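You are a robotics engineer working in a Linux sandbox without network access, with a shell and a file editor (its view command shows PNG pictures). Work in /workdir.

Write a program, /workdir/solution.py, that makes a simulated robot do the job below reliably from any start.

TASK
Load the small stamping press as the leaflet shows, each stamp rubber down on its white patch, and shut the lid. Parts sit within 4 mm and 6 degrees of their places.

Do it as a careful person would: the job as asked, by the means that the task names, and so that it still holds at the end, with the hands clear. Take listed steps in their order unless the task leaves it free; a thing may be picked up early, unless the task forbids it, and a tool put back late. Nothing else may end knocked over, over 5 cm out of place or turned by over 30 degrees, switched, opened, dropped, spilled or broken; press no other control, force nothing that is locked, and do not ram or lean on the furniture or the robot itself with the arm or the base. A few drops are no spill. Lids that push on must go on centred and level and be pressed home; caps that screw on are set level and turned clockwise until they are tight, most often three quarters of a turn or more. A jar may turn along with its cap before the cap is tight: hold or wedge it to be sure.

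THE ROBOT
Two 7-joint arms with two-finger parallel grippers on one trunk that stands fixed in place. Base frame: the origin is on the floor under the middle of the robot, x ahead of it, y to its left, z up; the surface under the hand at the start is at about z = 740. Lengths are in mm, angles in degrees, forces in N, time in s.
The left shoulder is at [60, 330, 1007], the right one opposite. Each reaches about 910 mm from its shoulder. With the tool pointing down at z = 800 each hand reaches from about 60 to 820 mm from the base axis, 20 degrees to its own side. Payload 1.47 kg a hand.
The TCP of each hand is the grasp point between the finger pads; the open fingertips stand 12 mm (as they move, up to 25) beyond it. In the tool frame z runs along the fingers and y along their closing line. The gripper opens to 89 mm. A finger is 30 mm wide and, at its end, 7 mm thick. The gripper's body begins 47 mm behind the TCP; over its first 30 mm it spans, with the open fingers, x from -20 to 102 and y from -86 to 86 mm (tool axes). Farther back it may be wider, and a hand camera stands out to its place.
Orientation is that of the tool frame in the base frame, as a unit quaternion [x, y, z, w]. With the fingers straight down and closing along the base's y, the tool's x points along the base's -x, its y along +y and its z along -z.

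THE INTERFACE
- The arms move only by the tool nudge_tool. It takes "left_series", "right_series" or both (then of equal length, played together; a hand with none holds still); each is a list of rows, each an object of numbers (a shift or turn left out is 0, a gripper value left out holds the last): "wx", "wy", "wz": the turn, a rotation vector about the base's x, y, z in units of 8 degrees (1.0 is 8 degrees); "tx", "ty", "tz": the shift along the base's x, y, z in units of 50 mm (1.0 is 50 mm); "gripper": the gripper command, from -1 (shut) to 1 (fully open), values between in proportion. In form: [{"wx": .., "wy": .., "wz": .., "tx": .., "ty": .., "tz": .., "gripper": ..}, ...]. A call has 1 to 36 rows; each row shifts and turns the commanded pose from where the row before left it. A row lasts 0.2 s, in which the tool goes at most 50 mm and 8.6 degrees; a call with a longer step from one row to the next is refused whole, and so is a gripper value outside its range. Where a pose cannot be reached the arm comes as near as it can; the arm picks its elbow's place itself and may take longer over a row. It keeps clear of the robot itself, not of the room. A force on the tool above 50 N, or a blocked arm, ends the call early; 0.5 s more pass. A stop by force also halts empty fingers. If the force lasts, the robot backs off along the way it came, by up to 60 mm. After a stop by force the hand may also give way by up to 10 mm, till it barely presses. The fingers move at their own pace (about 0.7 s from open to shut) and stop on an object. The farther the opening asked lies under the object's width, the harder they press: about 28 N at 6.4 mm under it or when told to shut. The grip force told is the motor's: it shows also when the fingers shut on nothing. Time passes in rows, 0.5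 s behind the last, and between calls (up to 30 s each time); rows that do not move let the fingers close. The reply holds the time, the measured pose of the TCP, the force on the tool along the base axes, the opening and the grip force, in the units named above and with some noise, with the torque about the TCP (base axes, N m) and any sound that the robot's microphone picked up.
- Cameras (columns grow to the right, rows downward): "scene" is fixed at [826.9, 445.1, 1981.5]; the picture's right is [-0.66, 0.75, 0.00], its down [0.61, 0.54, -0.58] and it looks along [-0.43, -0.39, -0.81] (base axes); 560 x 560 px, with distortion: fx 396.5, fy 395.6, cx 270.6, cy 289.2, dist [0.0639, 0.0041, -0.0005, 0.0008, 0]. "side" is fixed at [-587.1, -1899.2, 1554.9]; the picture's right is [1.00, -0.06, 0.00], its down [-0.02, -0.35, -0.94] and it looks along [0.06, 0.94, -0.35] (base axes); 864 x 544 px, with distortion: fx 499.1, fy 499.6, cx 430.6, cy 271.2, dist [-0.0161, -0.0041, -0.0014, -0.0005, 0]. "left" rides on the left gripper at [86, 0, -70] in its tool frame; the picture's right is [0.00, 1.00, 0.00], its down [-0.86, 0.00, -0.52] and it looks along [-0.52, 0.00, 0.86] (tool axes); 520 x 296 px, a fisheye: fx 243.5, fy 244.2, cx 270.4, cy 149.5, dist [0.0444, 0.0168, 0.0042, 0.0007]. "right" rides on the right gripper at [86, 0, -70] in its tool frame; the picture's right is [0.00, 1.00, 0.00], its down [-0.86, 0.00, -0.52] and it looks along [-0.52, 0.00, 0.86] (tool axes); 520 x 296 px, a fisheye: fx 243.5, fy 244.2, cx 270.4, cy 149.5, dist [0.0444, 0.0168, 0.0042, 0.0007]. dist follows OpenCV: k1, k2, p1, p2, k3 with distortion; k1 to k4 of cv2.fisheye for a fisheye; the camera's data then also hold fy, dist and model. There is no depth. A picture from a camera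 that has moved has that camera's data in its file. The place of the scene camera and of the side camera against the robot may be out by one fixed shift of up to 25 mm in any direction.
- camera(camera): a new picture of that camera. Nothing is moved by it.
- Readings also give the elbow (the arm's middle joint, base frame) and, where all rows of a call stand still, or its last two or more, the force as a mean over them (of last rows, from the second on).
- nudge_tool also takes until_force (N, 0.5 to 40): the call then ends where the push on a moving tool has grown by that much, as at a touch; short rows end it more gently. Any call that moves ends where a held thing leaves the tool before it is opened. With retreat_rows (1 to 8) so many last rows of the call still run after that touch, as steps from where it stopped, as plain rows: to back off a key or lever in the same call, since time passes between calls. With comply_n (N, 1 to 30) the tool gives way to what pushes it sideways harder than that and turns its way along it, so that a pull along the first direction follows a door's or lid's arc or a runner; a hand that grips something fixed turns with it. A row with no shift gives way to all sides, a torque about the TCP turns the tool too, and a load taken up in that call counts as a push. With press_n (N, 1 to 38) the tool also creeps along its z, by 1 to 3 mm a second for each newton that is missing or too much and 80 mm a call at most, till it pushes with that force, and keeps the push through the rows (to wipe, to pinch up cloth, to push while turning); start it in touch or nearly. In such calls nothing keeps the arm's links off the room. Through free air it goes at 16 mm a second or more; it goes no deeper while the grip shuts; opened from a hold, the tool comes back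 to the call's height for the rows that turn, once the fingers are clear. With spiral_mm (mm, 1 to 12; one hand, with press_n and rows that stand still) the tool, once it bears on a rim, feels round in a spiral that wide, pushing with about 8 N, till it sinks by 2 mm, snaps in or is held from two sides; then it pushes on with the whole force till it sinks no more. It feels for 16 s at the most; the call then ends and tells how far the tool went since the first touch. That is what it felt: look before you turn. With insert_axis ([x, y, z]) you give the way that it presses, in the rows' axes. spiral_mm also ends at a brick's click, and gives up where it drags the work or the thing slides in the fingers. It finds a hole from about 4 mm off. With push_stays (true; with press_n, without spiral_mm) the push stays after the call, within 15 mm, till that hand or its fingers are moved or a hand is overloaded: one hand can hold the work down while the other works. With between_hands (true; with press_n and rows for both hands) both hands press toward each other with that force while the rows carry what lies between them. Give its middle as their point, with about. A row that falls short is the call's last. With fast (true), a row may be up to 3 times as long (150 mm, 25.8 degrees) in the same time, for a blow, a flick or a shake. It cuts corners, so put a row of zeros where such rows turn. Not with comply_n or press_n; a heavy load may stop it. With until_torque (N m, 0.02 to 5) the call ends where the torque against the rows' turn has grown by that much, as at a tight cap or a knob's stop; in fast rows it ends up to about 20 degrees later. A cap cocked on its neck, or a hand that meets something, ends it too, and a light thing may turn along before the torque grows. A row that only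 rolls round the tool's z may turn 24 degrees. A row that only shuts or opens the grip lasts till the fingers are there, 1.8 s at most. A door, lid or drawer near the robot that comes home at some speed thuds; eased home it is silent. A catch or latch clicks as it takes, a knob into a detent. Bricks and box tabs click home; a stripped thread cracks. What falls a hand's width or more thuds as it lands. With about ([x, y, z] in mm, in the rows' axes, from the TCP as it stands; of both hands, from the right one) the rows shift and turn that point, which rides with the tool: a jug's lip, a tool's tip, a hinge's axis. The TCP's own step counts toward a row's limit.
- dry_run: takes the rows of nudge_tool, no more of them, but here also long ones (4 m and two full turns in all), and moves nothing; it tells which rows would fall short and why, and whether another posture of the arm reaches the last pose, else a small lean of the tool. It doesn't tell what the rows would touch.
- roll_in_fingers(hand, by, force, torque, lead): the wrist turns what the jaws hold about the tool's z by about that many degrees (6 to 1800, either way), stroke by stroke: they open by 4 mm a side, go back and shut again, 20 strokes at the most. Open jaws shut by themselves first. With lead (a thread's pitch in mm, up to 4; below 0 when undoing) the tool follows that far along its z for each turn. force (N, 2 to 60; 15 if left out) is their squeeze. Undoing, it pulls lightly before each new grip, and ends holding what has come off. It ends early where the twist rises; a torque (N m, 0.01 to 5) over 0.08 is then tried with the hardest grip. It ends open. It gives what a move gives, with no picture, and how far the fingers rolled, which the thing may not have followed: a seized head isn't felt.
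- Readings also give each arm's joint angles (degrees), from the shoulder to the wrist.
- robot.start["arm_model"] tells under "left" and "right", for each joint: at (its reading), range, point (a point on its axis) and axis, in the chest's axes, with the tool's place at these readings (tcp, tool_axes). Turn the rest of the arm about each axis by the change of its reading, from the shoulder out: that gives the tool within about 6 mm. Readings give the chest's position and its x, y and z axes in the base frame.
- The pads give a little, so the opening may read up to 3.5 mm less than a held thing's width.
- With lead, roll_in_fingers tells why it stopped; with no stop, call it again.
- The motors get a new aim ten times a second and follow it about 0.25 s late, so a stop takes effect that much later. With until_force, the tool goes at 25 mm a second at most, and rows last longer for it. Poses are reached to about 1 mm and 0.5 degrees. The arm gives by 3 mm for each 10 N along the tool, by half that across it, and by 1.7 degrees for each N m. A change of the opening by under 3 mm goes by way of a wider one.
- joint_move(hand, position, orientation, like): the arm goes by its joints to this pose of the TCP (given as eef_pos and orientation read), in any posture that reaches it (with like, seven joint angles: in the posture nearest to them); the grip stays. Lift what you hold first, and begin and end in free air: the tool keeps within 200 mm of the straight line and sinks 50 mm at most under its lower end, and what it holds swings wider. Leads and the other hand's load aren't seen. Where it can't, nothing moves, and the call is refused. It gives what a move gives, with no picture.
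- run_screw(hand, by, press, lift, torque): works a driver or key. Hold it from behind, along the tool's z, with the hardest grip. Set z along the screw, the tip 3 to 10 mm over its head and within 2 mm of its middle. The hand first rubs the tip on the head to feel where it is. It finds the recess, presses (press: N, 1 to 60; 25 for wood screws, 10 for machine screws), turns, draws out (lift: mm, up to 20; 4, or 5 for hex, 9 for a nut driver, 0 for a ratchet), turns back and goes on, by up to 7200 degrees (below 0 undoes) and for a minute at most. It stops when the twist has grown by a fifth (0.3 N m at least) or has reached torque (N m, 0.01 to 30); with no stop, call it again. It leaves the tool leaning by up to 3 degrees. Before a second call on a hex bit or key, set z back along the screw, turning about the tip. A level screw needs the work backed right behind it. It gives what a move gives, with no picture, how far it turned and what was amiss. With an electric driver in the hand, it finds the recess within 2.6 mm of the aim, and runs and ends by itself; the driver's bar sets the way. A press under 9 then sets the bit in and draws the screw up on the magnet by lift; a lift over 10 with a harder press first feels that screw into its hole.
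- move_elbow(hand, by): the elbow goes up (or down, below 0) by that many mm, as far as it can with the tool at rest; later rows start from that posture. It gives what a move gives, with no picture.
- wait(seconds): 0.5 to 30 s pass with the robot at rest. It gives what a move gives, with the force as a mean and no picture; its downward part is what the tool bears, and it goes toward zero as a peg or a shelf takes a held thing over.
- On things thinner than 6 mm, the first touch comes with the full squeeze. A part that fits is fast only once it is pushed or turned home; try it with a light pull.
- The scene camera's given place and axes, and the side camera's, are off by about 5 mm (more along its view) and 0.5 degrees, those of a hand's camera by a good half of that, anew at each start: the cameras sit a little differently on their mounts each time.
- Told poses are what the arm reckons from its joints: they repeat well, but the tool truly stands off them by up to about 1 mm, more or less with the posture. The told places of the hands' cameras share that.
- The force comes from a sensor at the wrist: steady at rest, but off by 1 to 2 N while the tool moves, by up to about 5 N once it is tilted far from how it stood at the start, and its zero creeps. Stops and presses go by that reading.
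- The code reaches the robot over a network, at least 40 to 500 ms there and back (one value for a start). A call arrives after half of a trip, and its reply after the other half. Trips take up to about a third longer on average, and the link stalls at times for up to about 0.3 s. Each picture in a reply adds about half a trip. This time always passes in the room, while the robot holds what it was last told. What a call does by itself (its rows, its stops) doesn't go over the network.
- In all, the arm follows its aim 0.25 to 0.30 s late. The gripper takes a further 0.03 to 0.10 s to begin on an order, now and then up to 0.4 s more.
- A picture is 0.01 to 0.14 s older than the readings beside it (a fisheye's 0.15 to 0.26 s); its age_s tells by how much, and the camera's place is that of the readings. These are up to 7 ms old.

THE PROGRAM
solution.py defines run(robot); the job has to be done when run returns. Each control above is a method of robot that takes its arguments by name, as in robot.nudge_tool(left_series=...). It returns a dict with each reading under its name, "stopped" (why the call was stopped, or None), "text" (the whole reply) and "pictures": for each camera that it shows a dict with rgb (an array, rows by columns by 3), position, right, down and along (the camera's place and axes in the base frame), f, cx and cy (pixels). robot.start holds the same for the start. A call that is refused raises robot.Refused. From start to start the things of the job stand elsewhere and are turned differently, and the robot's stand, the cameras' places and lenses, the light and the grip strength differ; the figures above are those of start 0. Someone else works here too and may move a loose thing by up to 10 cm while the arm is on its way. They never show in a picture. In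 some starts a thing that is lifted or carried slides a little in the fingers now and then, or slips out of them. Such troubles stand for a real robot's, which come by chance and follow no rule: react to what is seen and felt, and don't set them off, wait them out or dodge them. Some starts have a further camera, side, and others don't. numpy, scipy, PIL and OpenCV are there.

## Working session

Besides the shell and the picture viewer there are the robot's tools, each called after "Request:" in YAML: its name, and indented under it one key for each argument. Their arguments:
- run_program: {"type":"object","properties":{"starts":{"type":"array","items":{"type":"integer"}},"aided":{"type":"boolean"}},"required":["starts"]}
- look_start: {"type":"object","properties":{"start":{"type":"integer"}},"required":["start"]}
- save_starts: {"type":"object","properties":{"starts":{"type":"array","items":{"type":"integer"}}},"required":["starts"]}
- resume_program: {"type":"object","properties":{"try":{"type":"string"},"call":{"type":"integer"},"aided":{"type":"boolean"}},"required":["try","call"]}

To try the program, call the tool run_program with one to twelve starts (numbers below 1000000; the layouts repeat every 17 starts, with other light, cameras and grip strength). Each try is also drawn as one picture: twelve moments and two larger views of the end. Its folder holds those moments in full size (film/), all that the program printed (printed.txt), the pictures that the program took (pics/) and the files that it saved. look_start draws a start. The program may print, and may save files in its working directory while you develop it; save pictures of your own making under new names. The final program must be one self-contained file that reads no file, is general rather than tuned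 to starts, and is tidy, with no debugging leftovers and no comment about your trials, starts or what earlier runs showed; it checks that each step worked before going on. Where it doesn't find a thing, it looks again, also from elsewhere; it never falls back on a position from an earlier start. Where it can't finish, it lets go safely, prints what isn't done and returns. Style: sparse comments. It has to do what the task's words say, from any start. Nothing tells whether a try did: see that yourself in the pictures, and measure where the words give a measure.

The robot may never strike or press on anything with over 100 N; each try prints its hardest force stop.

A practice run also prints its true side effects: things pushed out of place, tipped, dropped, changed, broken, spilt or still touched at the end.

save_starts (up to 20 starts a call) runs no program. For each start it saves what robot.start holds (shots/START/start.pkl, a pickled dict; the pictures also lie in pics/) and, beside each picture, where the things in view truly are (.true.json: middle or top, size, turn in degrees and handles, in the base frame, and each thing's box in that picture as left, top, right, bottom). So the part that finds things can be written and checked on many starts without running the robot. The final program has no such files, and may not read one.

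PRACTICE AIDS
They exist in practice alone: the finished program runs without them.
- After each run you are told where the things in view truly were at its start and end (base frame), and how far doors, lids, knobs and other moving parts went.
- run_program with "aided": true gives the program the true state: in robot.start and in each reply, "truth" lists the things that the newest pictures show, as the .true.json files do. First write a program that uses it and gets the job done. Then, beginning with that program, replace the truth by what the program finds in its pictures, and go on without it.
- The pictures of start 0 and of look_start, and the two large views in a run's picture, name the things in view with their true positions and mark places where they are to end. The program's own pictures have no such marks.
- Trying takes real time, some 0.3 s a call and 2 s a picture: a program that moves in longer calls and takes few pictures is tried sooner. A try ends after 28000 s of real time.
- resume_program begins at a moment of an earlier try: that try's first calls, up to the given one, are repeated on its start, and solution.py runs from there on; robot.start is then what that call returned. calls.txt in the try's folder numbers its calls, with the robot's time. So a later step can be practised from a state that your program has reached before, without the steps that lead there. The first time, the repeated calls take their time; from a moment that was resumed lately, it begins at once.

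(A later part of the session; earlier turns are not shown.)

```bash
cd /workdir; cat dev/p3.py
```

```text
# ---------------------------------------------------------------- the bench and the press

def camera_pose(eye, yaw, pitch):
    """The tool pose whose camera stands at the eye and looks down, toward yaw; pitch turns it further down."""
    R = rot(Z, yaw) @ rot(Y, pitch) @ DOWN
    return Pose(np.asarray(eye, float) - R @ CAMERA_AT, R)


def outward(arm, point, lean):
    """A turn that leans a hand over the point back toward its shoulder."""
    return rot(rot(Z, heading(point - arm.chain.shoulder)) @ Y, -lean)


def overlooks(arm, point, turn, height):
    away = heading(point - arm.chain.shoulder)
    return [camera_pose(np.r_[point[:2], RIM + height] - rot(Z, away + turn) @ X * 0.3 * height
                        - rot(Z, away) @ X * back, away + turn, 10) for back in (0, 40, 80, 120, 160)]


class Bench:
    """The two arms and what is known of the things around them."""

    def __init__(self, robot):
        state, self.room = dict(robot.start), {}
        self.left, self.right = (Arm(robot, side, state, self.room) for side in ("left", "right"))
        self.left.other, self.right.other = self.right, self.left
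        self.press, self.card, self.lid_angle = None, None, OPEN
        self.overview, self.placed = [], {}

    def arms_for(self, point):
        """The free arms, the handier one first."""
        return sorted((arm for arm in (self.left, self.right) if not arm.busy),
                      key=lambda arm: np.linalg.norm(point - arm.chain.shoulder) + 150 * arm.parked)

    def survey(self):
        views = [self.left.look(), self.right.look()]
        for view in views:
            view.arm.gain = measure_cast(view)
        self.room.update(wall=find_wall(views), leaflet=find_leaflet(views))
        self.room["holder"] = Box(Pose.flat(500, -400, 820), (400, 300, 80))
        try:
            self.left.park()
        except Trouble:
            self.right.park()
        for x, y, yaw in ((600, -170, -90), (600, -370, -90), (600, -600, 90), (580, 150, 90), (560, 400, -90)):
            arm = self.left if y > 0 else self.right
            if arm.reach(*(camera_pose((x - back, y, 1110 - y / 20), yaw, 12) for back in (0, 40, 80))):
                self.overview.append(arm.look())
        views += self.overview
        self.room.update(leaflet=find_leaflet(views), bin=find_bin(views))
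        if self.room["leaflet"] is None:
            raise Trouble("the leaflet is not to be seen")
        self.set_press(find_press(views))
        self.calibrate(self.left)
        self.calibrate(self.right)

    def set_press(self, pose):
        if pose is None:
            raise Trouble("the press is not to be seen")
        before, self.press = self.press, Pose.flat(*pose.p[:2], 0, pose.yaw)
        for part in self.placed.values():
            part.pose = self.press @ before.inv @ part.pose
        self.room["press"] = Box(self.press @ Pose.flat(5, 0, 745), (97, 116, 20))
        self.room["lid"] = self.lid_boxes(self.lid_angle)[0]

    def lid_frame(self, angle):
        return self.press @ Pose(HINGE, rot(Y, angle))

    def lid_boxes(self, angle):
        """The lid's plate and its tab."""
        frame = self.lid_frame(angle)
        return Box(frame @ Pose.flat(-93, 0, 2), (94, 115, 2.5)), Box(frame @ Pose.flat(*TAB), TAB_HALF)

    def calibrate(self, arm):
        """Finds how the hand's camera sits from pictures of the press taken all round."""
        for _ in range(3):
            views = [arm.look() for turn, height in ((55, 200), (140, 270), (220, 200), (305, 270))
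                     if arm.reach(*overlooks(arm, self.press.p, turn, height))]
            pose, arm.mount = find_press(views), np.zeros(6)
            if pose is not None and len(views) > 2:
                pose, share = fit_marks(views, Pose.flat(*pose.p[:2], 0, pose.yaw), press_marks,
                                        (20, 20, 0, 0, 0, 5), (12, 8, 4, 2, 2), calibrate=True)
                self.set_press(pose)
                if share > 0.8:
                    return
        raise Trouble(f"the {arm.side} camera gets no steady view of the press")

    def print_marks(self, view, card, reach):
        """The stamps that are in their places and the white patches that are still free."""
        found = []
        for place in PLACES:
            part = self.placed.get(place)
            if place.kind is not MAGNET:
                where = (self.press @ self.card).inv @ part.pose if part else place.pose
                marks = place.kind.marks if part else place.kind.patch_marks
                found += [(where @ points, *rest) for points, *rest in marks(view, card @ where, reach)]
        return found

    def all_marks(self, view, press, reach):
        inside = self.print_marks(view, press @ self.card, reach) if self.card else []
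        return press_marks(view, press, reach) + [(self.card @ points, *rest) for points, *rest in inside]

    def track_press(self, view):
        """Updates the press's pose from one picture; tells whether it could."""
        for fresh, marks in itertools.product((False, True), (self.all_marks, press_marks)):
            pose = find_press([view]) if fresh else self.press
            if pose is not None:
                pose, share = fit_marks([view], Pose.flat(*pose.p[:2], 0, pose.yaw), marks,
                                        (10, 10, 0, 0, 0, 4), (10, 6, 3, 2) if fresh else (6, 3, 2))
                TRACE("track", view.arm, fresh, share, *self.press.gap(pose))
                if share > (0.7 if fresh else 0.45 + 0.05 * self.press.gap(pose)[0]):
                    self.set_press(pose)
                    return True
        return False

    def look_over(self, point, turn, height):
        for arm in self.arms_for(point):
            if arm.reach(*overlooks(arm, point, turn, height)):
                return arm.look()
        return None

    def press_views(self):
        for turn, height in ((180, 220), (100, 200), (260, 240), (140, 340), (20, 300)):
            view = self.look_over(self.press.p, turn, height)
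            if view is not None and self.track_press(view):
                yield view

    def see_press(self):
        for view in self.press_views():
            return view
        raise Trouble("the press is not to be seen")

    def see_card(self):
        """Measures the card in the press by its white patches."""
        self.card = None
        for view in self.press_views():
            for shift in ((0, 0), (8, 8), (12, 0), (0, 12), (-6, -6), (20, 20)):
                pose, share = fit_marks([view], self.press @ (CORNERED + vec(*shift, 0)), self.print_marks,
                                        (10, 10, 0, 0, 0, 6), (10, 6, 3, 2))
                if share > 0.7:
                    self.card = self.press.inv @ pose
                    return self.card
        raise Trouble("the card's print is not to be seen in the press")


# ---------------------------------------------------------------- the sheets

class Sheets:
    def __init__(self, bench):
        self.bench, self.arm, self.room = bench, bench.right, bench.room
        self.standing, self.holder = [PAD, GRID, CARD], Pose.flat(600, -320, SLOT, 90)
        for sheet in self.standing:
            if self.spot([view for view in bench.overview if view.arm is self.arm], sheet):
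                break

    def load(self, sheet):
        for attempt in range(4):
            try:
                grip, turn, lean = self.take(sheet)
                break
            except Miss as miss:
                TRACE("miss", self.arm, str(miss))
                if attempt == 3:
                    raise
        self.lay(sheet, grip, turn, lean)
        if sheet is CARD:
            self.corner_card()
        else:
            self.seat(sheet)

    def spot(self, views, sheet):
        """One sheet tells where the holder and the other sheets stand."""
        pose = find_sheet(views, sheet, views[1].camera().p) if len(views) > 2 else None
        if pose is not None:
            front = pose.R[:, 2] * np.sign(pose.R[1, 2])
            self.holder = Pose.flat(*(pose.p - front * sheet.slot)[:2], SLOT, heading(front))
            self.room["holder"] = Box(self.holder + Z * 10, (58, 108, 17))
            for other in self.standing:
                self.room[other] = Box(self.holder @ Pose.flat(other.slot, 0, other.half[0]), np.add(other.half[::-1], 2))
        return pose

    def see(self, sheet):
        """Looks at the sheet's upper edge from the front, from above and from behind."""
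        asides = [(0, 250), (80, 230), (-80, 230), (160, 250), (-160, 250), (0, 210)]
        aside, height = 0, 190
        for _ in range(10):
            top, front = self.holder @ vec(sheet.slot + aside, 0, 2 * sheet.half[0]), self.holder.R[:, 0]
            views = [self.arm.look() for ahead in (0.55, 0.0, -0.45)
                     if self.arm.reach(*(camera_pose(top + (front * ahead + Z) * (height - back / 4) - X * back,
                                                     heading(-front * sense), 20 - 36 * ahead * sense)
                                         for sense in (1, -1) for back in (0, 40, 80, 120)))]
            pose = self.spot(views, sheet)
            if pose is not None and np.linalg.norm((pose.p - top)[:2]) < 25:
                return pose
            if pose is None and not asides:
                break
            aside, height = asides.pop(0) if pose is None else (0, 190)
        raise Trouble(f"{sheet.name} is not to be seen in its holder")

    def leaning(self, sheet, turn, angle, offset, roll=0.0):
        """The sheet with its lowest corner that far from a corner of the well, raised by the angle about its foot."""
        corner = Pose(np.r_[-WELL, sheet.rest] + offset, rot(X, roll) @ rot(Y, -angle))
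        return self.bench.press @ Pose.flat(0, 0, 0, turn) @ corner @ Pose.flat(*sheet.half)

    def ladder(self, sheet, turn, lean, grip, offset):
        """Tool poses that let the sheet's upper edge down on the lower one of the opened fingers."""
        first = self.leaning(sheet, turn, lean, offset)
        up, across = first.R[:, 0], first.R[:, 2]
        above = (sheet.rest + 2 if sheet is CARD else RIM + 2 if turn else LID_TOP + 1) + 7 * cos(lean) + 8 * sin(lean)
        last = np.degrees(np.arcsin((above - sheet.rest) / (2 * sheet.half[0])))
        poses = []
        for share in np.linspace(0, 1, 6):
            edge = self.leaning(sheet, turn, lean - 10 + share * (last - lean + 10), offset) @ (sheet.half * vec(1, 0, -1))
            poses.append(Pose(edge + up * (tip_reach(50) - 24 + 16 * share) + across * 25, (first @ grip).R))
        away = poses[-1] + unit(up * (1, 1, 0)) * 16
        return poses + [away, away + Z * 40]

    def plan(self, sheet, pose):
        options = []
        rise = max([2 * other.half[0] for other in self.standing if other is not sheet] + [45]) + 20
        for sense in (1, -1):
            grip = Pose(X * (sheet.half[0] + tip_reach(0) - 26), np.c_[sense * Y, -sense * Z, -X])
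            take = [pose @ grip + Z * 45, pose @ grip, pose @ grip + Z * rise]
            taking = self.arm.plan(take, 24)
            for turn, lean in itertools.product((0,) if sheet is CARD else (0, 180), (50, 60, 70, 78)):
                lay = [self.leaning(sheet, turn, lean, vec(20, 5, 60), 4) @ grip, self.leaning(sheet, turn, lean, 0) @ grip]
                laying = taking and self.arm.plan(lay + self.ladder(sheet, turn, lean, grip, 0), 50)
                if laying:
                    cost = taking[0] + laying[0] + turn / 60 + (lean - 50) / 10
                    options.append((cost, grip, take, taking[1], turn, lean, laying[1]))
        if not options:
            raise Trouble(f"{sheet.name} cannot be brought to the press")
        return min(options, key=lambda option: option[0])[1:]

    def take(self, sheet):
        """Draws the sheet out of its holder and brings it over the press."""
        arm, pose = self.arm, self.see(sheet)
        del self.room[sheet]
        grip, (above, on, out), take_q, turn, lean, lay_q = self.plan(sheet, pose)
        arm.grip(24)
        arm.travel(above, take_q)
        arm.trim(above)
        stop = arm.follow(on, speed=25, guard=3)
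        if not stop:
            arm.trim(on)
            arm.grip(0)
        TRACE("pinch", arm, stop)
        if stop or arm.opening < sheet.half[2] or arm.follow(on + Z * 30, speed=25, guard=10):
            arm.grip(24)
            arm.follow(above + Z * 20, speed=25)
            raise Miss(f"the fingers got no hold of {sheet.name}")
        arm.loaded = True
        stop = arm.follow(out, speed=100)
        TRACE("out", arm, stop)
        if arm.opening > sheet.half[2]:
            load = [np.r_[grip.inv @ (vec(x, y, 0) * sheet.half), 10] for x in np.linspace(-1, 1, 5) for y in np.linspace(-1, 1, 7)]
            arm.travel(self.leaning(sheet, turn, lean, vec(20, 5, 60), 4) @ grip, lay_q, load)
            self.bench.track_press(arm.look())
            TRACE("hover", arm)
        if arm.opening <= sheet.half[2]:
            arm.loaded = False
            raise Miss(f"{sheet.name} slipped from the fingers")
        self.standing.remove(sheet)
        return grip, turn, lean

    def lay(self, sheet, grip, turn, lean):
        """Feels for the well's side, floor and end with the sheet's foot, then lets it down."""
        def tool(shift=0.0, roll=0.0):
            return self.leaning(sheet, turn, lean, offset + Z * shift, roll) @ grip

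        arm, well = self.arm, self.bench.press.R @ rot(Z, turn)
        offset = vec(20, 5, RIM - 7 - sheet.rest)
        arm.follow(tool(28, 4), speed=60)
        arm.trim(tool(28, 4))
        calm = arm.force
        stop = arm.follow(tool(0, 4), speed=8, guard=2)
        if stop:
            grip += X * (arm.pose.p[2] - tool(-offset[2], 4).p[2]) / sin(lean)
            TRACE("slid", arm, grip.p)
            arm.follow(tool(0, 4), speed=10)
        side = arm.touch(well @ -Y * 8, speed=3, force=1.5)
        TRACE("side", arm, stop, side)
        offset[1] -= 8 if side is None else side - 1.2
        stop = arm.follow(tool(), speed=8, guard=4)
        for _ in range(3):
            pushed = (arm.force - calm) @ well[:, 1]
            TRACE("pushed", arm, pushed)
            if abs(pushed) > 1:
                offset[1] += 0.7 * np.sign(pushed)
                arm.follow(tool(), speed=10)
        depth = arm.touch(-Z * (offset[2] + 10), speed=4, force=3)
        TRACE("floor", arm, stop, depth and depth - offset[2])
        if depth is None:
            raise Trouble(f"{sheet.name} did not come down in the well")
        offset[2] -= depth - 1.5
        arm.follow(tool(), speed=10)
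        run = arm.touch(well @ -X * 23, speed=3, force=1.5)
        offset -= (23 if run is None else run - 0.5, 0, 1)
        arm.follow(tool(), speed=10)
        arm.grip(50)
        arm.loaded = False
        *rungs, away, up = self.ladder(sheet, turn, lean, grip, offset * (0, 1, 0))
        stop = arm.follow(*rungs, speed=25, guard=4)
        if not stop:
            home = arm.touch(well @ -X * (2 + 2 * sheet.half[2]), speed=3, force=1.5)
            TRACE("ladder", arm, run, home)
            arm.follow(away, up, speed=25, guard=4)
        TRACE("ladder", arm, stop)
        arm.let_go()

    def rest_finger(self, point, height):
        """Sets the shut fingertips down on a point of the press. Returns the arm and the height that it felt."""
        point = self.bench.press @ vec(*point[:2], height)
        for lean, arm, turn in itertools.product((0, 20, 35, 50), self.bench.arms_for(point), (180, 0)):
            R = outward(arm, point, lean) @ rot(Z, heading(point - arm.chain.shoulder) + turn) @ DOWN
            tool = Pose(point - R @ lowest_corner(R, 0), R)
            plan = arm.plan([tool + Z * 40, tool], 0)
            if plan and plan[0] < 3:
                arm.grip(0)
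                arm.travel(tool + Z * 40, plan[1])
                if not arm.follow(tool + Z * 12, speed=20, guard=2):
                    arm.touch(-Z * 18, speed=5)
                return arm, height + arm.pose.p[2] - tool.p[2]
        raise Trouble("the well is out of reach")

    def feel(self, point, height):
        arm, felt = self.rest_finger(point, height)
        arm.follow(arm.aim + Z * 40)
        TRACE("feel", arm, point, felt - height)
        return felt - height

    def slide(self, point, height, shift, turn=0.0):
        """Draws what lies in the well along under a fingertip."""
        arm, _ = self.rest_finger(point, height)
        start = arm.aim + -Z * 0.8
        stop = arm.follow(start, Pose(start.p + self.bench.press.R @ shift, rot(Z, turn) @ start.R), speed=5, guard=8)
        TRACE("slide", arm, shift, stop)
        arm.follow(arm.aim + Z * 40)

    def seat(self, sheet):
        top = sheet.rest + 2 * sheet.half[2]
        for _ in range(6):
            view = self.bench.see_press()
            dark, seen = view.sample(self.bench.press @ plane((0, 0), WELL - 15, 4, top), 1 - lit_grey(view))
            proud = self.feel(vec(0, 0), top)
            if proud < -2.5 or (sheet is GRID and dark[seen].mean() > 0.5):
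                raise Trouble(f"{sheet.name} is not in the well")
            if proud < 2.5:
                return
            uphill = sum(side * self.feel(side[:2] * (WELL - 30), top) for side in (X, -X, Y, -Y))
            self.slide(vec(0, 0), top, -20 * unit(uphill))
        raise Trouble(f"{sheet.name} does not lie flat in the well")

    def corner_card(self, within=1.2):
        for attempt in range(5):
            card = self.bench.see_card()
            distance, turn = card.gap(CORNERED)
            TRACE("card", self.arm, card.p, card.yaw)
            if distance < within + 0.3 * attempt and abs(turn) < 1 + 0.3 * attempt:
                return
            self.slide(card.p, CARD_TOP, CORNERED.p - card.p - (1, 1, 0), turn)
        raise Trouble("the card does not stay in the corner")
```

```bash
cd /workdir; cat dev/p3c.py
```

```text
# ---------------------------------------------------------------- the magnets and stamps

class Parts:
    def __init__(self, bench, lid):
        self.bench, self.lid = bench, lid
        self.known, self.placed, self.mistaken = [], bench.placed, []
        for view in bench.overview:
            if view.arm is bench.left:
                self.spot(view, view.onto(view.centre, TABLE), 320)
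        pointed = [part for part in self.known if part.kind in (HEART, BUTTERFLY)]
        for part in self.known:
            if pointed and part.kind is not MAGNET:
                part.pose = part.kind.like(part.pose, max(pointed, key=lambda p: p.score).pose)
        TRACE("known", bench.left, [(p.kind.name[2:7], round(p.score, 2), *p.pose.p[:2].round().tolist()) for p in self.known])

    # what lies where

    def loose(self, kind=None):
        return [part for part in self.known if part not in self.placed.values() and kind in (None, part.kind)]

    def goal(self, place):
        """A magnet comes down a hair beside the card, so as not to land on it."""
        spare = np.abs(place.pose.R[:, 1]) * 1.1 * (place.kind is MAGNET)
        return self.bench.press @ self.bench.card @ (place.pose + spare)

    def in_well(self, point):
        return (np.abs(self.bench.press.inv @ point)[:2] < FRAME).all()

    def from_lid(self, points):
        return np.min([Column(box.corners()).beside(points) for box in self.bench.lid_boxes(OPEN)], 0)

    def covered(self, part, margin=2.0):
        on_lid = part.pose.p[2] > RIM + 2
        return not on_lid and self.from_lid(part.corners()).min() < margin

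    def columns(self, without=None):
        """What the fingers have to keep clear of."""
        boxes = [Box(self.bench.press @ Pose.flat(*(side * (FRAME + WELL) / 2), RIM - 8), (*np.where(side, 8, FRAME), 8))
                 for side in np.r_[np.eye(2), -np.eye(2)]]
        boxes += [self.bench.room["bin"], *(self.bench.lid_boxes(OPEN) if self.bench.lid_angle == OPEN else ())]
        return [Column(thing.corners()) for thing in boxes + self.known if thing and thing is not without]

    def look_alike(self, kind, points):
        """Whether the points meet the leaflet's pictures, the napkins or the lid's teal tab."""
        tab = self.bench.lid_boxes(self.bench.lid_angle)[1] if kind is MAGNET else None
        return any(box.distance(points).min() < 2 for box in (self.bench.room["leaflet"], self.bench.room["bin"], tab) if box)

    def spot(self, view, near, radius):
        """Notes the missing parts that the view shows."""
        near = np.r_[near[:2], TABLE + 8]
        for kind in dict.fromkeys(place.kind for place in PLACES if place not in self.placed):
            for score, pose in kind.spot(view, near, radius, 1.75)[:10]:
                if self.look_alike(kind, np.linspace(pose.p + 4 * Z, view.camera().p, 150)):
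                    continue
                if any(k is kind and np.linalg.norm(pose.p - p) < 12 for k, p in self.mistaken):
                    continue
                rivals = [part for part in self.known if part.pose.gap(pose)[0] < 16]
                if all(score > part.score for part in rivals):
                    self.known = [part for part in self.known if part not in rivals] + [Part(kind, pose, score)]
        for kind in KINDS:
            for part in sorted(self.loose(kind), key=lambda p: -p.score)[6 if kind is MAGNET else 2:]:
                self.known.remove(part)

    def look_around(self, point, turn=180):
        view = self.bench.look_over(point, turn, 260)
        if view is not None:
            self.spot(view, point, 230)
            TRACE("around", view.arm, point[:2], [(p.kind.name[2:7], round(p.score, 2), *p.pose.p[:2].round().tolist()) for p in self.loose() if p.score < 1])

    def close_views(self, part, turn):
        """Two pictures from either side of the part."""
        point, options = part.pose.p, []
        for rank, arm in enumerate(self.bench.arms_for(point)):
            for lean, flip in itertools.product((0, 20, 35), (0, 180)):
                if not options or min(option[0] for option in options) > 2 * rank + lean / 20:
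                    R = outward(arm, point, lean) @ rot(Z, part.pose.yaw + turn + flip) @ DOWN
                    tools = [Pose(point + R @ vec(-22, side, -75), R) for side in (-45, 45)]
                    plan = arm.plan(tools, 89)
                    if plan:
                        options.append((plan[0] + 2 * rank + lean / 20, arm, plan[1], tools))
        if not options:
            return None
        _, arm, q, tools = min(options, key=lambda option: option[0])
        arm.travel(tools[0], q)
        first = arm.look()
        arm.follow(tools[1])
        return [first, arm.look()]

    def inspect(self, part):
        """Measures the part and its neighbours from close by; forgets what is not there."""
        for turn in (0, 50, -70):
            views = self.close_views(part, turn)
            found = views and locate(views, part.kind, part.pose, 30)
            TRACE("inspect", views and views[0].arm, part.kind.name, found and (found[0].p, round(found[0].yaw), found[0].R[2], round(found[1], 2)))
            if found:
                break
        if not found or self.look_alike(part.kind, found[0].p) or any(
                other.pose.gap(found[0])[0] < 6 for other in self.placed.values() if other is not part):
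            self.known.remove(part)
            return False
        part.blocked = part.blocked if part.pose.gap(found[0])[0] < 5 else ()
        part.pose, part.score = levelled(found[0]), 1.0
        for other in self.loose():
            if other is not part and other.score < 1 and other.pose.gap(part.pose)[0] < 65:
                found = locate(views, other.kind, other.pose, 15)
                if found and found[0].gap(part.pose)[0] > 6:
                    other.pose, other.score = levelled(found[0]), 1.0
                elif other.score < 0.7:
                    self.known.remove(other)
        return True

    def find(self, kind):
        """A loose part of that kind, freshly measured."""
        rounds = [self.bench.press.p] + [vec(x, y, 0) for x, y in ((620, 220), (580, 430), (420, 280), (720, 60), (430, 20))]
        spots, self.mistaken = [*rounds, "lid", vec(740, 380, 0), vec(560, -220, 0), "again", *rounds], []
        for step in range(40):
            if self.loose(kind):
                part = min(self.loose(kind), key=lambda p: (p.score < 0.65, self.covered(p, 20), not self.in_well(p.pose.p), -p.score))
                likely = part.score > 0.65
                if self.inspect(part):
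                    return part
                self.mistaken.append((kind, part.pose.p))
                if likely:
                    self.look_around(part.pose.p)
            elif not spots:
                break
            elif not isinstance(spot := spots.pop(0), str):
                self.look_around(spot, 180 if step % 2 else 110)
            elif spot == "lid":
                self.uncover()
            else:
                self.mistaken = []
        raise Trouble(f"{kind.name} is not to be found")

    @cached_property
    def bare(self):
        points = plane((530, 150), (250, 350), 5, TABLE)
        return points[np.any([plain(view, points) for view in self.bench.overview], 0)]

    def clearings(self, near):
        """Free spots of the bench, the nearest first."""
        room = [Column(box.corners()) for box in self.bench.room.values() if box] + self.columns()
        spots = self.bare[np.min([column.beside(self.bare) for column in room] + [self.from_lid(self.bare) - 10], 0) > 50]
        spots = spots[np.argsort(np.linalg.norm((spots - near)[:, :2], axis=1))]
        for _ in range(14):
            if len(spots):
                yield spots[0]
                spots = spots[np.linalg.norm(spots - spots[0], axis=1) > 70]

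    # moving one part

    def plan(self, part, goals, grips=None):
        """The handiest way to bring the part to one of the goals, or None. The fingers swing wide as they let go."""
        columns, options, best = self.columns(part), [], (np.inf, None)
        if part.pose.p[2] > RIM + 2:
            columns = [column for column in columns if column.top > part.pose.p[2]]
        for grip in grips or part.grips():
            fingers, take = finger_points(grip.width + 5), part.pose @ grip.tool
            spare = min([9] + [column.distance(take @ fingers) for column in columns])
            risk = 15 * part.risk(take @ fingers)
            for goal in goals if spare > -0.5 else ():
                gap, swing = (min([9] + [column.distance(goal @ grip.tool @ points) for column in columns])
                              for points in (fingers, finger_points(grip.width + 14)))
                if gap > 0:
                    cost = (grip.cost + risk + max(0, 5 - spare) / 2 + max(0, 2 - gap) + max(0, 1 - swing)
                            + abs(part.pose.gap(goal)[1]) / 360)
                    options.append((cost, grip, goal, grip.width + 5 + np.clip(2 * spare - 3, 0, 0 if part.blocked else 4)))
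        for cost, grip, goal, opening in sorted(options, key=lambda option: option[0]):
            if cost > best[0] - 0.3:
                break
            take, put, height = part.pose @ grip.tool, goal @ grip.tool, self.carry_height(part.pose.p, goal.p)
            for rank, arm in enumerate(self.bench.arms_for(part.pose.p)):
                plan = arm.plan([take + Z * 40, take, *carried(take, put, grip, height), put, put + Z * 45], opening)
                if plan and cost + plan[0] + rank < best[0]:
                    best = cost + plan[0] + rank, Move(arm, plan[1], grip, goal, opening, height)
        return best[1]

    def carry_height(self, start, end):
        """As low as the way allows."""
        tall = [box for box in self.bench.room.values() if box and box.top > LID_TOP + 6]
        for height in (max(783, start[2] + 15), 835):
            way = np.linspace(np.r_[start[:2], height], np.r_[end[:2], height], 30)
            if all(d.min() >= min(42, d[0] - 2, d[-1] - 2) for d in (box.distance(way) for box in tall)):
                return height
        return 900

    @staticmethod
    def refit(view, part):
        """The part's pose in one picture, or None if it is not about where it was."""
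        pose, share = fit_marks([view], part.pose, part.kind.marks, (4, 4, 0, 0, 0, 4), (5, 3, 2))
        TRACE("refit", view.arm, part.kind.name, share, *part.pose.gap(pose))
        return pose if share > 0.5 else None

    def pick(self, part, move):
        """Returns the tool's pose at the grip."""
        arm, grip, take = move.arm, move.grip, part.pose @ move.grip.tool
        arm.grip(move.opening)
        arm.travel(take + Z * 40, move.q)
        pose = self.refit(arm.look(), part)
        part.doubted = not part.doubted and (pose is None or part.pose.gap(pose)[0] > 3)
        if part.doubted:
            raise Miss(f"{part.kind.name} is no longer there")
        arm.follow(take + Z * 20, speed=60)
        arm.trim(take + Z * 20)
        if arm.follow(take + Z * 9, speed=12, guard=2) or arm.touch(-Z * 18, speed=5) is not None:
            floor = arm.pose.p[2] + part.kind.tip_gap - take.p[2]
        else:
            floor = 0.0
        TRACE("down", arm, floor, grip.width, move.opening, grip.cost)
        if floor < 4.5:
            take += Z * min(max(floor, -1.5), floor / 2 + 1)
            arm.follow(take, speed=15)
            if -4.5 < arm.grip(0) - grip.width < 2.5:
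                arm.loaded = True
                TRACE("held", arm)
                return take
            arm.grip(move.opening)
        part.blocked += (take @ finger_points(move.opening),)
        arm.follow(arm.aim + Z * 45, speed=60)
        raise Miss(f"the fingers got no hold of {part.kind.name}")

    def hold_check(self, part, move, stop):
        arm = move.arm
        if stop or arm.opening < move.grip.width - 5:
            TRACE("lost", arm, stop)
            part.pose = Pose.flat(*(arm.pose @ move.grip.tool.inv).p[:2], TABLE + 8, (arm.pose @ move.grip.tool.inv).yaw)
            arm.loaded = arm.opening >= move.grip.width - 5
            arm.let_go()
            raise Miss(f"{part.kind.name} slipped from the fingers")

    def set_down(self, part, move, put, unsure):
        """Lets the part go where it touches down. Returns False, still holding it, if it touches much too early."""
        arm = move.arm
        if arm.follow(put + Z * unsure, speed=15, guard=2) and arm.opening > move.grip.width - 5:
            return False
        arm.touch(-Z * (unsure + 5), speed=4)
        TRACE("put", arm, arm.pose.p - put.p)
        self.hold_check(part, move, None)
        part.pose, part.blocked = Pose(arm.pose.p, put.R) @ move.grip.tool.inv, ()
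        arm.grip(arm.opening + 5)
        arm.loaded = False
        arm.follow(arm.aim + Z * 12, speed=20)
        arm.follow(arm.aim + Z * 38, speed=100)
        return True

    def shift(self, part, move):
        arm, grip, in_press = move.arm, move.grip, self.in_well(move.goal.p)
        relative = self.bench.press.inv @ move.goal
        take, put = self.pick(part, move), move.goal @ grip.tool
        lifted, hover = carried(take, put, grip, move.height)
        self.hold_check(part, move, arm.follow(take + Z * 8, speed=20, guard=15) or arm.follow(lifted, hover, speed=120))
        free = True
        if in_press:
            free = self.bench.track_press(arm.look()) and move.goal.gap(self.bench.press @ relative)[0] < 15
            TRACE("hover", arm, free)
            put = self.bench.press @ relative @ grip.tool
        if free:
            self.hold_check(part, move, arm.follow(put + Z * 20, speed=40))
            arm.trim(put + Z * 20)
            if self.set_down(part, move, put, 6 if in_press else 14):
                part.pose.p[2] = move.goal.p[2] if in_press else part.pose.p[2]
                return
        self.hold_check(part, move, arm.follow(hover, lifted, speed=120))
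        if not self.set_down(part, move, take, 6):
            arm.let_go()
        self.bench.see_press()
        raise Miss(f"the place for {part.kind.name} was not free")

    # moving parts out of awkward places

    def set_aside(self, part, near, suits=lambda moved: True):
        for spot in self.clearings(near):
            lying = rot(Z, part.pose.yaw) @ rot(X, 90 * np.sign(part.pose.R[2, 1]) * part.on_side)
            goals = [Pose(spot + Z * (6 if part.on_side else 4), rot(Z, turn) @ lying) for turn in (0, 90, -90)]
            move = self.plan(part, goals)
            if move and suits(move.goal):
                self.shift(part, move)
                return True
        return False

    def topple(self, part):
        """Tips a magnet that lies on its side so far that it falls flat when let go."""
        side = np.sign(part.pose.R[2, 1])
        for spot in self.clearings(part.pose.p):
            goals = [Pose(spot + Z * 7.5, rot(Z, yaw) @ rot(X, side * 35)) for yaw in range(0, 360, 45)]
            move = not part.blocked and self.plan(part, goals, [part.grip(90 + 90 * side, 0, -10)])
            if move:
                self.shift(part, move)
                part.pose = Pose.flat(*part.pose.p[:2], part.pose.p[2] - 3.5, part.pose.yaw)
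                return True
        return self.set_aside(part, vec(480, 250, 0))

    def uncover(self):
        """Moves away what lies under the open lid."""
        hidden = [part.pose.p for part in self.loose() if self.covered(part, 30)]
        point = np.mean(hidden or [self.bench.lid_boxes(OPEN)[1].pose.p], 0)
        with suppress(Miss), self.lid.raised(point):
            self.mistaken = []
            self.look_around(point)
            self.look_around(self.bench.lid_frame(OPEN) @ (0.75 * TAB), 150)
            for _ in range(10):
                hidden = [part for part in self.loose() if self.covered(part, 30)]
                if not hidden:
                    break
                part = max(hidden, key=lambda p: (-len(p.blocked), p.score))
                with suppress(Miss):
                    if self.inspect(part) and self.covered(part, 30) and not self.set_aside(part, part.pose.p):
                        self.known.remove(part)
                        self.mistaken.append((part.kind, part.pose.p))

    # the places

    def sits(self, part, place, within):
        """Measured both from the card and from the press."""
        card, goal = self.bench.press @ self.bench.card, self.goal(place)
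        distance, turn = np.abs([true.gap(part.kind.like(part.pose, true))
                                 for true in (card @ place.pose, self.bench.press @ CORNERED @ place.pose)]).max(0)
        overlap = -Box(card + Z * CARD_TOP, (*CARD.half[:2], 20)).distance(part.corners()).min() if part.kind is MAGNET else 0
        TRACE("sits", None, part.kind.name, distance, turn, part.pose.p[2] - goal.p[2], overlap)
        return (distance < within and turn < 1.5 * within and overlap < 0.4
                and not part.tilted and abs(part.pose.p[2] - goal.p[2]) < 3)

    def check(self, view, part, place, within):
        pose = self.refit(view, part)
        part.pose = pose or part.pose
        return (pose and self.sits(part, place, within)) or (self.inspect(part) and self.sits(part, place, within))

    def fill(self, place):
        for attempt in range(12):
            try:
                part = self.find(place.kind)
                goals = [self.goal(place) @ Pose.flat(0, 0, 0, turn) for turn in ((0, 180) if place.kind is MAGNET else (0,))]
                move = not (self.covered(part) or part.on_side or part.tilted or part.blocked) and self.plan(part, goals)
                if move:
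                    self.shift(part, move)
                    view = move.arm.look()
                    self.bench.track_press(view)
                    if self.check(view, part, place, min(2.5 + 0.2 * attempt, 3.0)):
                        self.placed[place] = part
                        return
                elif not self.covered(part) and (self.topple(part) if part.on_side else self.relay(part, goals)):
                    continue
                elif self.covered(part, 30):
                    self.uncover()
                else:
                    raise Trouble(f"{place.kind.name} cannot be brought to its place")
            except Miss as miss:
                TRACE("miss", None, str(miss))
        raise Trouble(f"{place.kind.name} does not stay in its place")

    def relay(self, part, goals):
        """Puts the part where it can be gripped anew, perhaps by the other hand."""
        def suits(pose):
            known, self.known = self.known, [other for other in self.known if other is not part]
            move, self.known = self.plan(Part(part.kind, pose), goals), known
            return move is not None

        return self.set_aside(part, vec(460, (part.pose.p[1] + goals[0].p[1]) / 2, 0), suits)

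    def load(self, places):
        for _ in range(3):
            for place in places:
                if place not in self.placed:
                    self.fill(place)
            view = self.bench.see_press()
            for place, part in list(self.placed.items()):
                if not self.check(view, part, place, 3.2):
                    del self.placed[place]
            if len(self.placed) == len(places):
                return
        raise Trouble("the parts do not stay in their places")


def run(robot):
    bench = Bench(robot)
    lid, steps = Lid(bench), ["foam pad", "grid sheet", "card", "magnets", "stamps", "shutting the lid"]
    TRACE("start", bench)
    try:
        bench.survey()
        sheets = Sheets(bench)
        for sheet in (PAD, GRID, CARD):
            sheets.load(sheet)
            steps.pop(0)
        parts = Parts(bench, lid)
        parts.load(PLACES[:4])
        sheets.corner_card(2.2)
        steps.pop(0)
        parts.load(PLACES)
        steps.pop(0)
        lid.turn_to(0.0)
        print("The press is loaded and shut.")
    except (Trouble, robot.Refused) as trouble:
        print(f"Not done: {', '.join(steps)} ({trouble}).")
    for arm in (bench.left, bench.right):
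        with suppress(Trouble, robot.Refused):
            arm.let_go()
```

```bash
cd /workdir; cat dev/p2e.py dev/p3b.py dev/x3.py
```

```text
# ---------------------------------------------------------------- where the small parts go and how they are held

CARD_TOP, CORNERED = 750.3, Pose.flat(*(CARD.half[:2] - WELL))
HINGE, LID_TOP, OPEN, RAISED = vec(96, 0, 759), 766.0, 178.0, 45.0
TAB, TAB_HALF = vec(-194, 0, 2.8), (7, 24, 4)


@dataclass(eq=False)
class Place:
    """Where a part belongs, measured from the middle of the card."""
    kind: Kind
    pose: Pose


PLACES = [Place(kind, Pose.flat(x, y, CARD_TOP + (3 if kind is MAGNET else 4), yaw)) for kind, x, y, yaw in (
    (MAGNET, -26, 87, 0), (MAGNET, 29, 87, 0), (MAGNET, 63, 45, 90), (MAGNET, 63, -45, 90),
    (STAR, 31.3, 3.7, 0), (BUTTERFLY, 29.4, 55.3, -15), (DAISY, -21.8, 42.4, 0),
    (GREETING, 2.2, -58.3, 0), (LEAF, -35.2, -15.9, 20), (HEART, -0.9, -16.3, 0))]
KINDS = list(dict.fromkeys(place.kind for place in PLACES))


class Column:
    """The room in and under a convex body."""

    def __init__(self, corners):
        self.sides, self.top = ConvexHull(corners[:, :2]).equations, corners[:, 2].max()

    def beside(self, points):
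        return (points[..., :2] @ self.sides[:, :2].T + self.sides[:, 2]).max(-1)

    def distance(self, points):
        return np.maximum(self.beside(points), points[..., 2] - self.top).min()


@cache
def finger_points(opening):
    rings = [(x, y * thick, up) for up, thick in ((0, 7), (5, 7), (11, 13), (18, 13), (30, 16))
             for x in range(-15, 16, 3) for y in (0, 0.5, 1)]
    return np.array([(x, s * (opening / 2 + y), tip_reach(opening) - up) for x, y, up in rings for s in (-1, 1)])


def lowest_corner(R, opening):
    """The point between the fingertips' lowest corners, in the tool frame."""
    return vec(-15 * np.sign(R[2, 0].round(3)), 0, tip_reach(opening))


@dataclass
class Grip:
    tool: Pose
    width: float
    cost: float


@dataclass(eq=False)
class Part:
    kind: Kind
    pose: Pose
    score: float = 1.0
    blocked: tuple = ()
    doubted: bool = False

    @property
    def on_side(self):
        return abs(self.pose.R[2, 1]) > 0.7

    @property
    def tilted(self):
        return np.abs(self.pose.R[2]).max() < cos(3)

    def corners(self, pose=None):
        return (pose or self.pose) @ np.array([(*xy, z) for xy in self.kind.shape for z in (-4, 4)])

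    def grip(self, closing, lean=0.0, offset=0.0):
        """The fingers close along that direction, lean about it and end a little above the part's foot."""
        resting = Pose(np.zeros(3), rot(X, 90 * np.sign(self.pose.R[2, 1]) * self.on_side))
        corners, level = self.corners(resting), rot(Z, closing - 90)
        R, span = level @ rot(Y, lean) @ DOWN, corners @ level[:, 1]
        corner = lowest_corner(R, np.ptp(span))
        p = level @ vec(offset, (span.max() + span.min()) / 2, 0) - R @ (corner * (min(1, abs(lean) / 35), 1, 1))
        p[2] = corners[:, 2].min() + self.kind.tip_gap - R[2] @ corner
        cost = abs(lean) / 12 + abs(offset) / 9 + (self.kind is MAGNET and closing % 180 == 0) * 2
        return Grip(resting.inv @ Pose(p, R), round(np.ptp(span)), cost)

    def grips(self):
        def ways(closing):
            length = np.ptp(self.corners(Pose.flat(0, 0, 0, -closing))[:, 1])
            edgy = [(0, length / 2 + 8), (0, length / 4 + 9), (30, length / 2 - 5), (30, 5 - length / 2)] if self.blocked else []
            return [(0, 0)] + [(s * lean, s * offset) for lean, offset in [(0, 9), (15, 0), (30, 0), (42, 0)] + edgy for s in (-1, 1)]

        return [self.grip(closing + turn, *way) for closing in self.kind.grips for turn in (0, 180) for way in ways(closing)]

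    def risk(self, fingers):
        """How likely fingers at those points are stopped by an unseen straight step that stopped the earlier ones."""
        def stopped(points):
            low = points[points[:, 2] < self.corners()[:, 2].min() + 9]
            beyond = (low @ sides).max(0, initial=-np.inf) - (self.corners() @ sides).max(0)
            return ramp(beyond - np.arange(0, 18, 1.5)[:, None], -1.5, 1)

        if not self.blocked:
            return 0.0
        sides = np.array([rot(Z, turn) @ X for turn in range(0, 360, 10)]).T
        weight = np.prod([stopped(points) + 0.003 for points in self.blocked], 0)
        return (weight * stopped(fingers)).sum() / weight.sum()


@dataclass
class Move:
    arm: Arm
    q: np.ndarray
    grip: Grip
    goal: Pose
    opening: float
    height: float


def carried(take, put, grip, height):
    """Tool poses for a carry with the part's middle at that height."""
    return [tool + Z * (height - (tool @ grip.tool.inv).p[2]) for tool in (take, put)]


def levelled(pose):
    """Takes a slight tilt for an error of measurement."""
    up = pose.R[:, np.abs(pose.R[2]).argmax()]
    axis = np.cross(up * np.sign(up[2]), Z)
    return pose if np.linalg.norm(axis) > sin(7) else Pose(pose.p, rot(axis, np.degrees(1)) @ pose.R)


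def plain(view, points):
    """Where a level grid of 5 mm shows nothing but bare table, mat or board for 45 mm around."""
    looks = cv2.GaussianBlur(np.dstack([view.hue, 0.3 * view.logs.mean(2)]), (0, 0), 1.5)
    values, seen = view.sample(points, looks)
    disc = cv2.getStructuringElement(cv2.MORPH_ELLIPSE, (19, 19))
    even = (cv2.morphologyEx(values, cv2.MORPH_GRADIENT, disc) < 0.14).all(-1)
    return even & (cv2.erode(np.uint8(seen), disc) > 0) & (view.sample(points, grey(view))[0] < 0.5)


# ---------------------------------------------------------------- the lid

class Lid:
    """A corner of each finger pinches the ends of the tab, which turns between them."""

    def __init__(self, bench):
        self.bench, self.arm, self.side, self.lean = bench, None, 1, 45

    def tool(self, angle):
        share = np.clip((120 - angle) / (120 - RAISED), 0, 1)
        lean, ahead = 45 + share * (self.lean - 45), self.bench.press.R @ X * self.side
        x, z = cos(lean) * ahead + sin(lean) * Z, sin(lean) * ahead - cos(lean) * Z
        pinch = self.bench.lid_frame(angle) @ (TAB - 2.5 * X)
        return Pose(pinch + 11.5 * x - (tip_reach(48) - 3.5) * z, np.c_[x, np.cross(z, x), z])

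    def arc(self, start, end):
        return [self.tool(angle) for angle in np.linspace(start, end, int(abs(end - start) / 5) + 2)[1:]]

    def angle_in(self, view):
        """Open, shut or None, by where the tab shows."""
        for angle in (0.0, OPEN):
            values, seen = view.sample(self.bench.lid_frame(angle) @ (TAB + plane((0, 0), (2, 18), 2, 0)), teal(view))
            TRACE("tab", view.arm, angle, float(seen.mean()), float((values * seen).mean()))
            if (values * seen).mean() > 0.4:
                return angle
        return None

    def see(self):
        for view in self.bench.press_views():
            angle = self.angle_in(view)
            if angle is not None:
                self.set(angle)
                return angle
        raise Trouble("the lid's tab is not to be seen")

    def set(self, angle):
        self.bench.lid_angle = angle
        self.bench.set_press(self.bench.press)

    def take(self, end, leans=(45,), hindrance=lambda arm, q: 0):
        """Takes hold of the tab in the way that suits a swing to that angle best."""
        start, options = self.bench.lid_angle, []
        for arm, self.side, self.lean in itertools.product((self.bench.left, self.bench.right), (1, -1), leans):
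            if self.side < 0 or self.lean > 0:
                plan = arm.plan([self.tool(start) + Z * 50, self.tool(start)] + self.arc(start, end)[::-4][::-1], 62)
                if plan:
                    options.append((plan[0] + hindrance(arm, plan[2]), plan[1], arm, self.side, self.lean))
        if not options:
            raise Trouble("the lid is out of reach")
        _, q, self.arm, self.side, self.lean = min(options, key=lambda option: option[0])
        self.arm.grip(62)
        self.arm.travel(self.tool(start) + Z * 50, q)
        self.bench.track_press(self.arm.look())
        self.arm.follow(self.tool(start) + Z * 25, speed=60)
        self.arm.trim(self.tool(start) + Z * 25)
        stop = self.arm.follow(self.tool(start), speed=10, guard=3)
        TRACE("tab", self.arm, self.side, self.lean, stop, self.arm.pose.p - self.tool(start).p)
        if np.linalg.norm(self.arm.pose.p - self.tool(start).p) > 3 or self.arm.grip(45) < 46.2:
            self.release()
            raise Miss("the fingers got no hold of the lid's tab")

    def swing(self, end):
        """Slows down near either end."""
        start = self.bench.lid_angle
        first, last = np.clip((start, end), 6, OPEN - 6)
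        stop = (self.arm.follow(*self.arc(start, first), speed=20, guard=10)
                or self.arm.follow(*self.arc(first, last), speed=60))
        if not stop:
            self.arm.follow(*self.arc(last, end + 2 * np.sign(end - last)), speed=5, guard=3)
        TRACE("swing", self.arm, end, stop, self.arm.pose.p - self.tool(end).p)
        self.set(end)
        if stop or self.arm.opening < 46.2:
            self.release()
            raise Miss("the lid did not follow")

    def release(self):
        self.arm.grip(62)
        self.arm.follow(self.arm.aim + Z * 60, speed=60)
        self.arm.busy = False

    def turn_to(self, end):
        for _ in range(4):
            if self.see() == end:
                return
            with suppress(Miss):
                self.take(end)
                self.swing(end)
                self.release()
        if self.see() != end:
            raise Trouble("the lid does not turn")

    @contextmanager
    def raised(self, point):
        """Holds the lid up so that the other hand can work around the point."""
        def hindrance(arm, q):
            other = arm.other
            tools = [Pose(np.r_[point[:2], 790], outward(other, point, lean) @ rot(Z, turn) @ DOWN)
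                     for lean in (0, 20) for turn in range(0, 360, 90)]
            return sum(other.plan([tool, tool + Z * 60], 89, arm.body(q) + (0, 0, 0, 30)) is None for tool in tools)

        self.turn_to(OPEN)
        self.take(RAISED, (45, 15, -25), hindrance)
        self.swing(RAISED)
        self.arm.busy = True
        try:
            yield
        finally:
            self.arm.other.let_go()
            self.arm.other.park()
            with suppress(Miss):
                self.swing(OPEN)
                self.release()
            self.turn_to(OPEN)


import pickle, traceback
OUT=open('trace.txt','w')
def say(*a): print(*a,file=OUT,flush=True)
LOG=[]; WATCH=['']; B=[None]; SEEN={}; EV=[]
_look=Arm.look
def look(self):
    v=_look(self); b=B[0]
    LOG.append(dict(tag=traceback.extract_stack(limit=3)[1].name,t=self.state['t'],side=self.side,pic=self.state['pictures'][self.side],tool=(v.tool.p,v.tool.R),opening=v.opening,truth=self.state.get('truth'),extra=(self.mount.copy(),self.gain.copy()),press=b.press and (b.press.p,b.press.R),card=b.card and (b.card.p,b.card.R)))
    return v
Arm.look=look
_call=Arm._call
def call(self,control,**a):
    try: r=_call(self,control,**a)
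    except self.robot.Refused as e:
        say('REFUSED',control,str(e)[:150]); raise
    for w in ('heard','leant'):
        for l in r['text'].split('\n'):
            if w in l: say(f"{self.state['t']:.0f} NOTE",control,l[:100])
    if r['stopped'] and 'until_force' not in a: say(f"{self.state['t']:.0f} STOP",control,r['stopped'][:120])
    return r
Arm._call=call
np.set_printoptions(suppress=True,precision=1,linewidth=200)
def fmt(x):
    if isinstance(x,(float,np.floating)): return f'{x:.2f}' if abs(x)<1 else f'{x:.1f}'
    if isinstance(x,str): return x[:50]
    if isinstance(x,tuple): return ' '.join(fmt(y) for y in x)
    return str(x)
def TRACE(tag,arm,*a):
    if tag=='start': B[0]=arm; return
    st=B[0].left.state; out=''
    if arm: out=f" {arm.side[0]} o{arm.opening}"
    if tag in ('pinch','out','hover','side','floor','ladder','card','slide','held','put','lost','sits','swing') and st.get('truth'):
        pr=[t for t in st['truth'] if 'stamping press' in t['name']]
        P=Pose.flat(*pr[0]['centre'][:2],0,pr[0]['yaw'])@Pose.flat(-3.5,0) if pr else B[0].press
        for t in st['truth']:
            if 'size' not in t: continue
            key=(t['name'],tuple(t['centre']))
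            if key not in SEEN and len(SEEN) and 'board' not in t['name']:
                if tag in('held','hover','out','pinch','put') and arm and 'press' not in t['name']: out+=f" |{t['name'][:6]} hand{arm.pose.inv@vec(*t['centre'])} y{wrap(t['yaw']-arm.pose.yaw,180):.0f} t{t['tilt']}"
                else: out+=f" |{t['name'][:6]} {P.inv@vec(*t['centre'])} y{wrap(t['yaw']-P.yaw):.0f} t{t['tilt']}"
        for t in st['truth']: SEEN[(t['name'],tuple(t['centre']))]=1
    if tag in ('miss','lost','slid'): EV.append(f"{st['t']:.0f}{tag}")
    say(f"{st['t']:.0f} {tag}",*[fmt(x) for x in a],out)
_run=run
def judge(robot):
    T={}
    for e in LOG[-1:]+[dict(truth=robot.camera(camera='scene').get('truth'))]:
        T={}
        for t in e['truth'] or []: 'size' in t and T.setdefault((t['name'],tuple(t['centre'])),t)
        lid=[t['now'] for t in e['truth'] or [] if 'now' in t]
    T=list(T.values()); pr=[t for t in T if 'stamping press' in t['name']]
    if not pr: return ''
    P=Pose.flat(*pr[0]['centre'][:2],0,B[0].press.yaw)@Pose.flat(-3.5,0); out=[]
    for n,goal,sym,tl in [('foam',Pose.flat(0,0,746),180,None),('grid',Pose.flat(0,0,749),180,0),('lilac',CORNERED+Z*750,360,0)]+[('teal' if pl.kind is MAGNET else pl.kind.name.split()[1],CORNERED@pl.pose@Pose.flat(0,1.53*(pl.kind is STAR),0,180),pl.kind.symmetry,0 if pl.kind is MAGNET else 180) for pl in PLACES]:
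        g=P@goal; c=[t for t in T if n in t['name']]
        if not c: out.append(n[:2]+'?'); continue
        t=min(c,key=lambda t:np.linalg.norm(g.p-t['centre'])); d=np.linalg.norm(g.p-t['centre']); a=wrap(t['yaw']-g.yaw,sym)
        out.append(f"{n[:2]}{d:.1f}"+(f"/y{a:.0f}" if abs(a)>2 else '')+(f"/t{t['tilt']}" if tl is not None and abs(t['tilt']-tl)>1 else ''))
    return ' '.join(out)+f' lid{lid}'
def run(robot):
    try: _run(robot)
    finally:
        pickle.dump(dict(log=LOG,truth=robot.start.get('truth') or []),open('log.pkl','wb'))
        b=B[0]; r=judge(robot) if robot.start.get('truth') and b.press else ''
        print(r,' '.join(EV[:12])); say('END',r)
```

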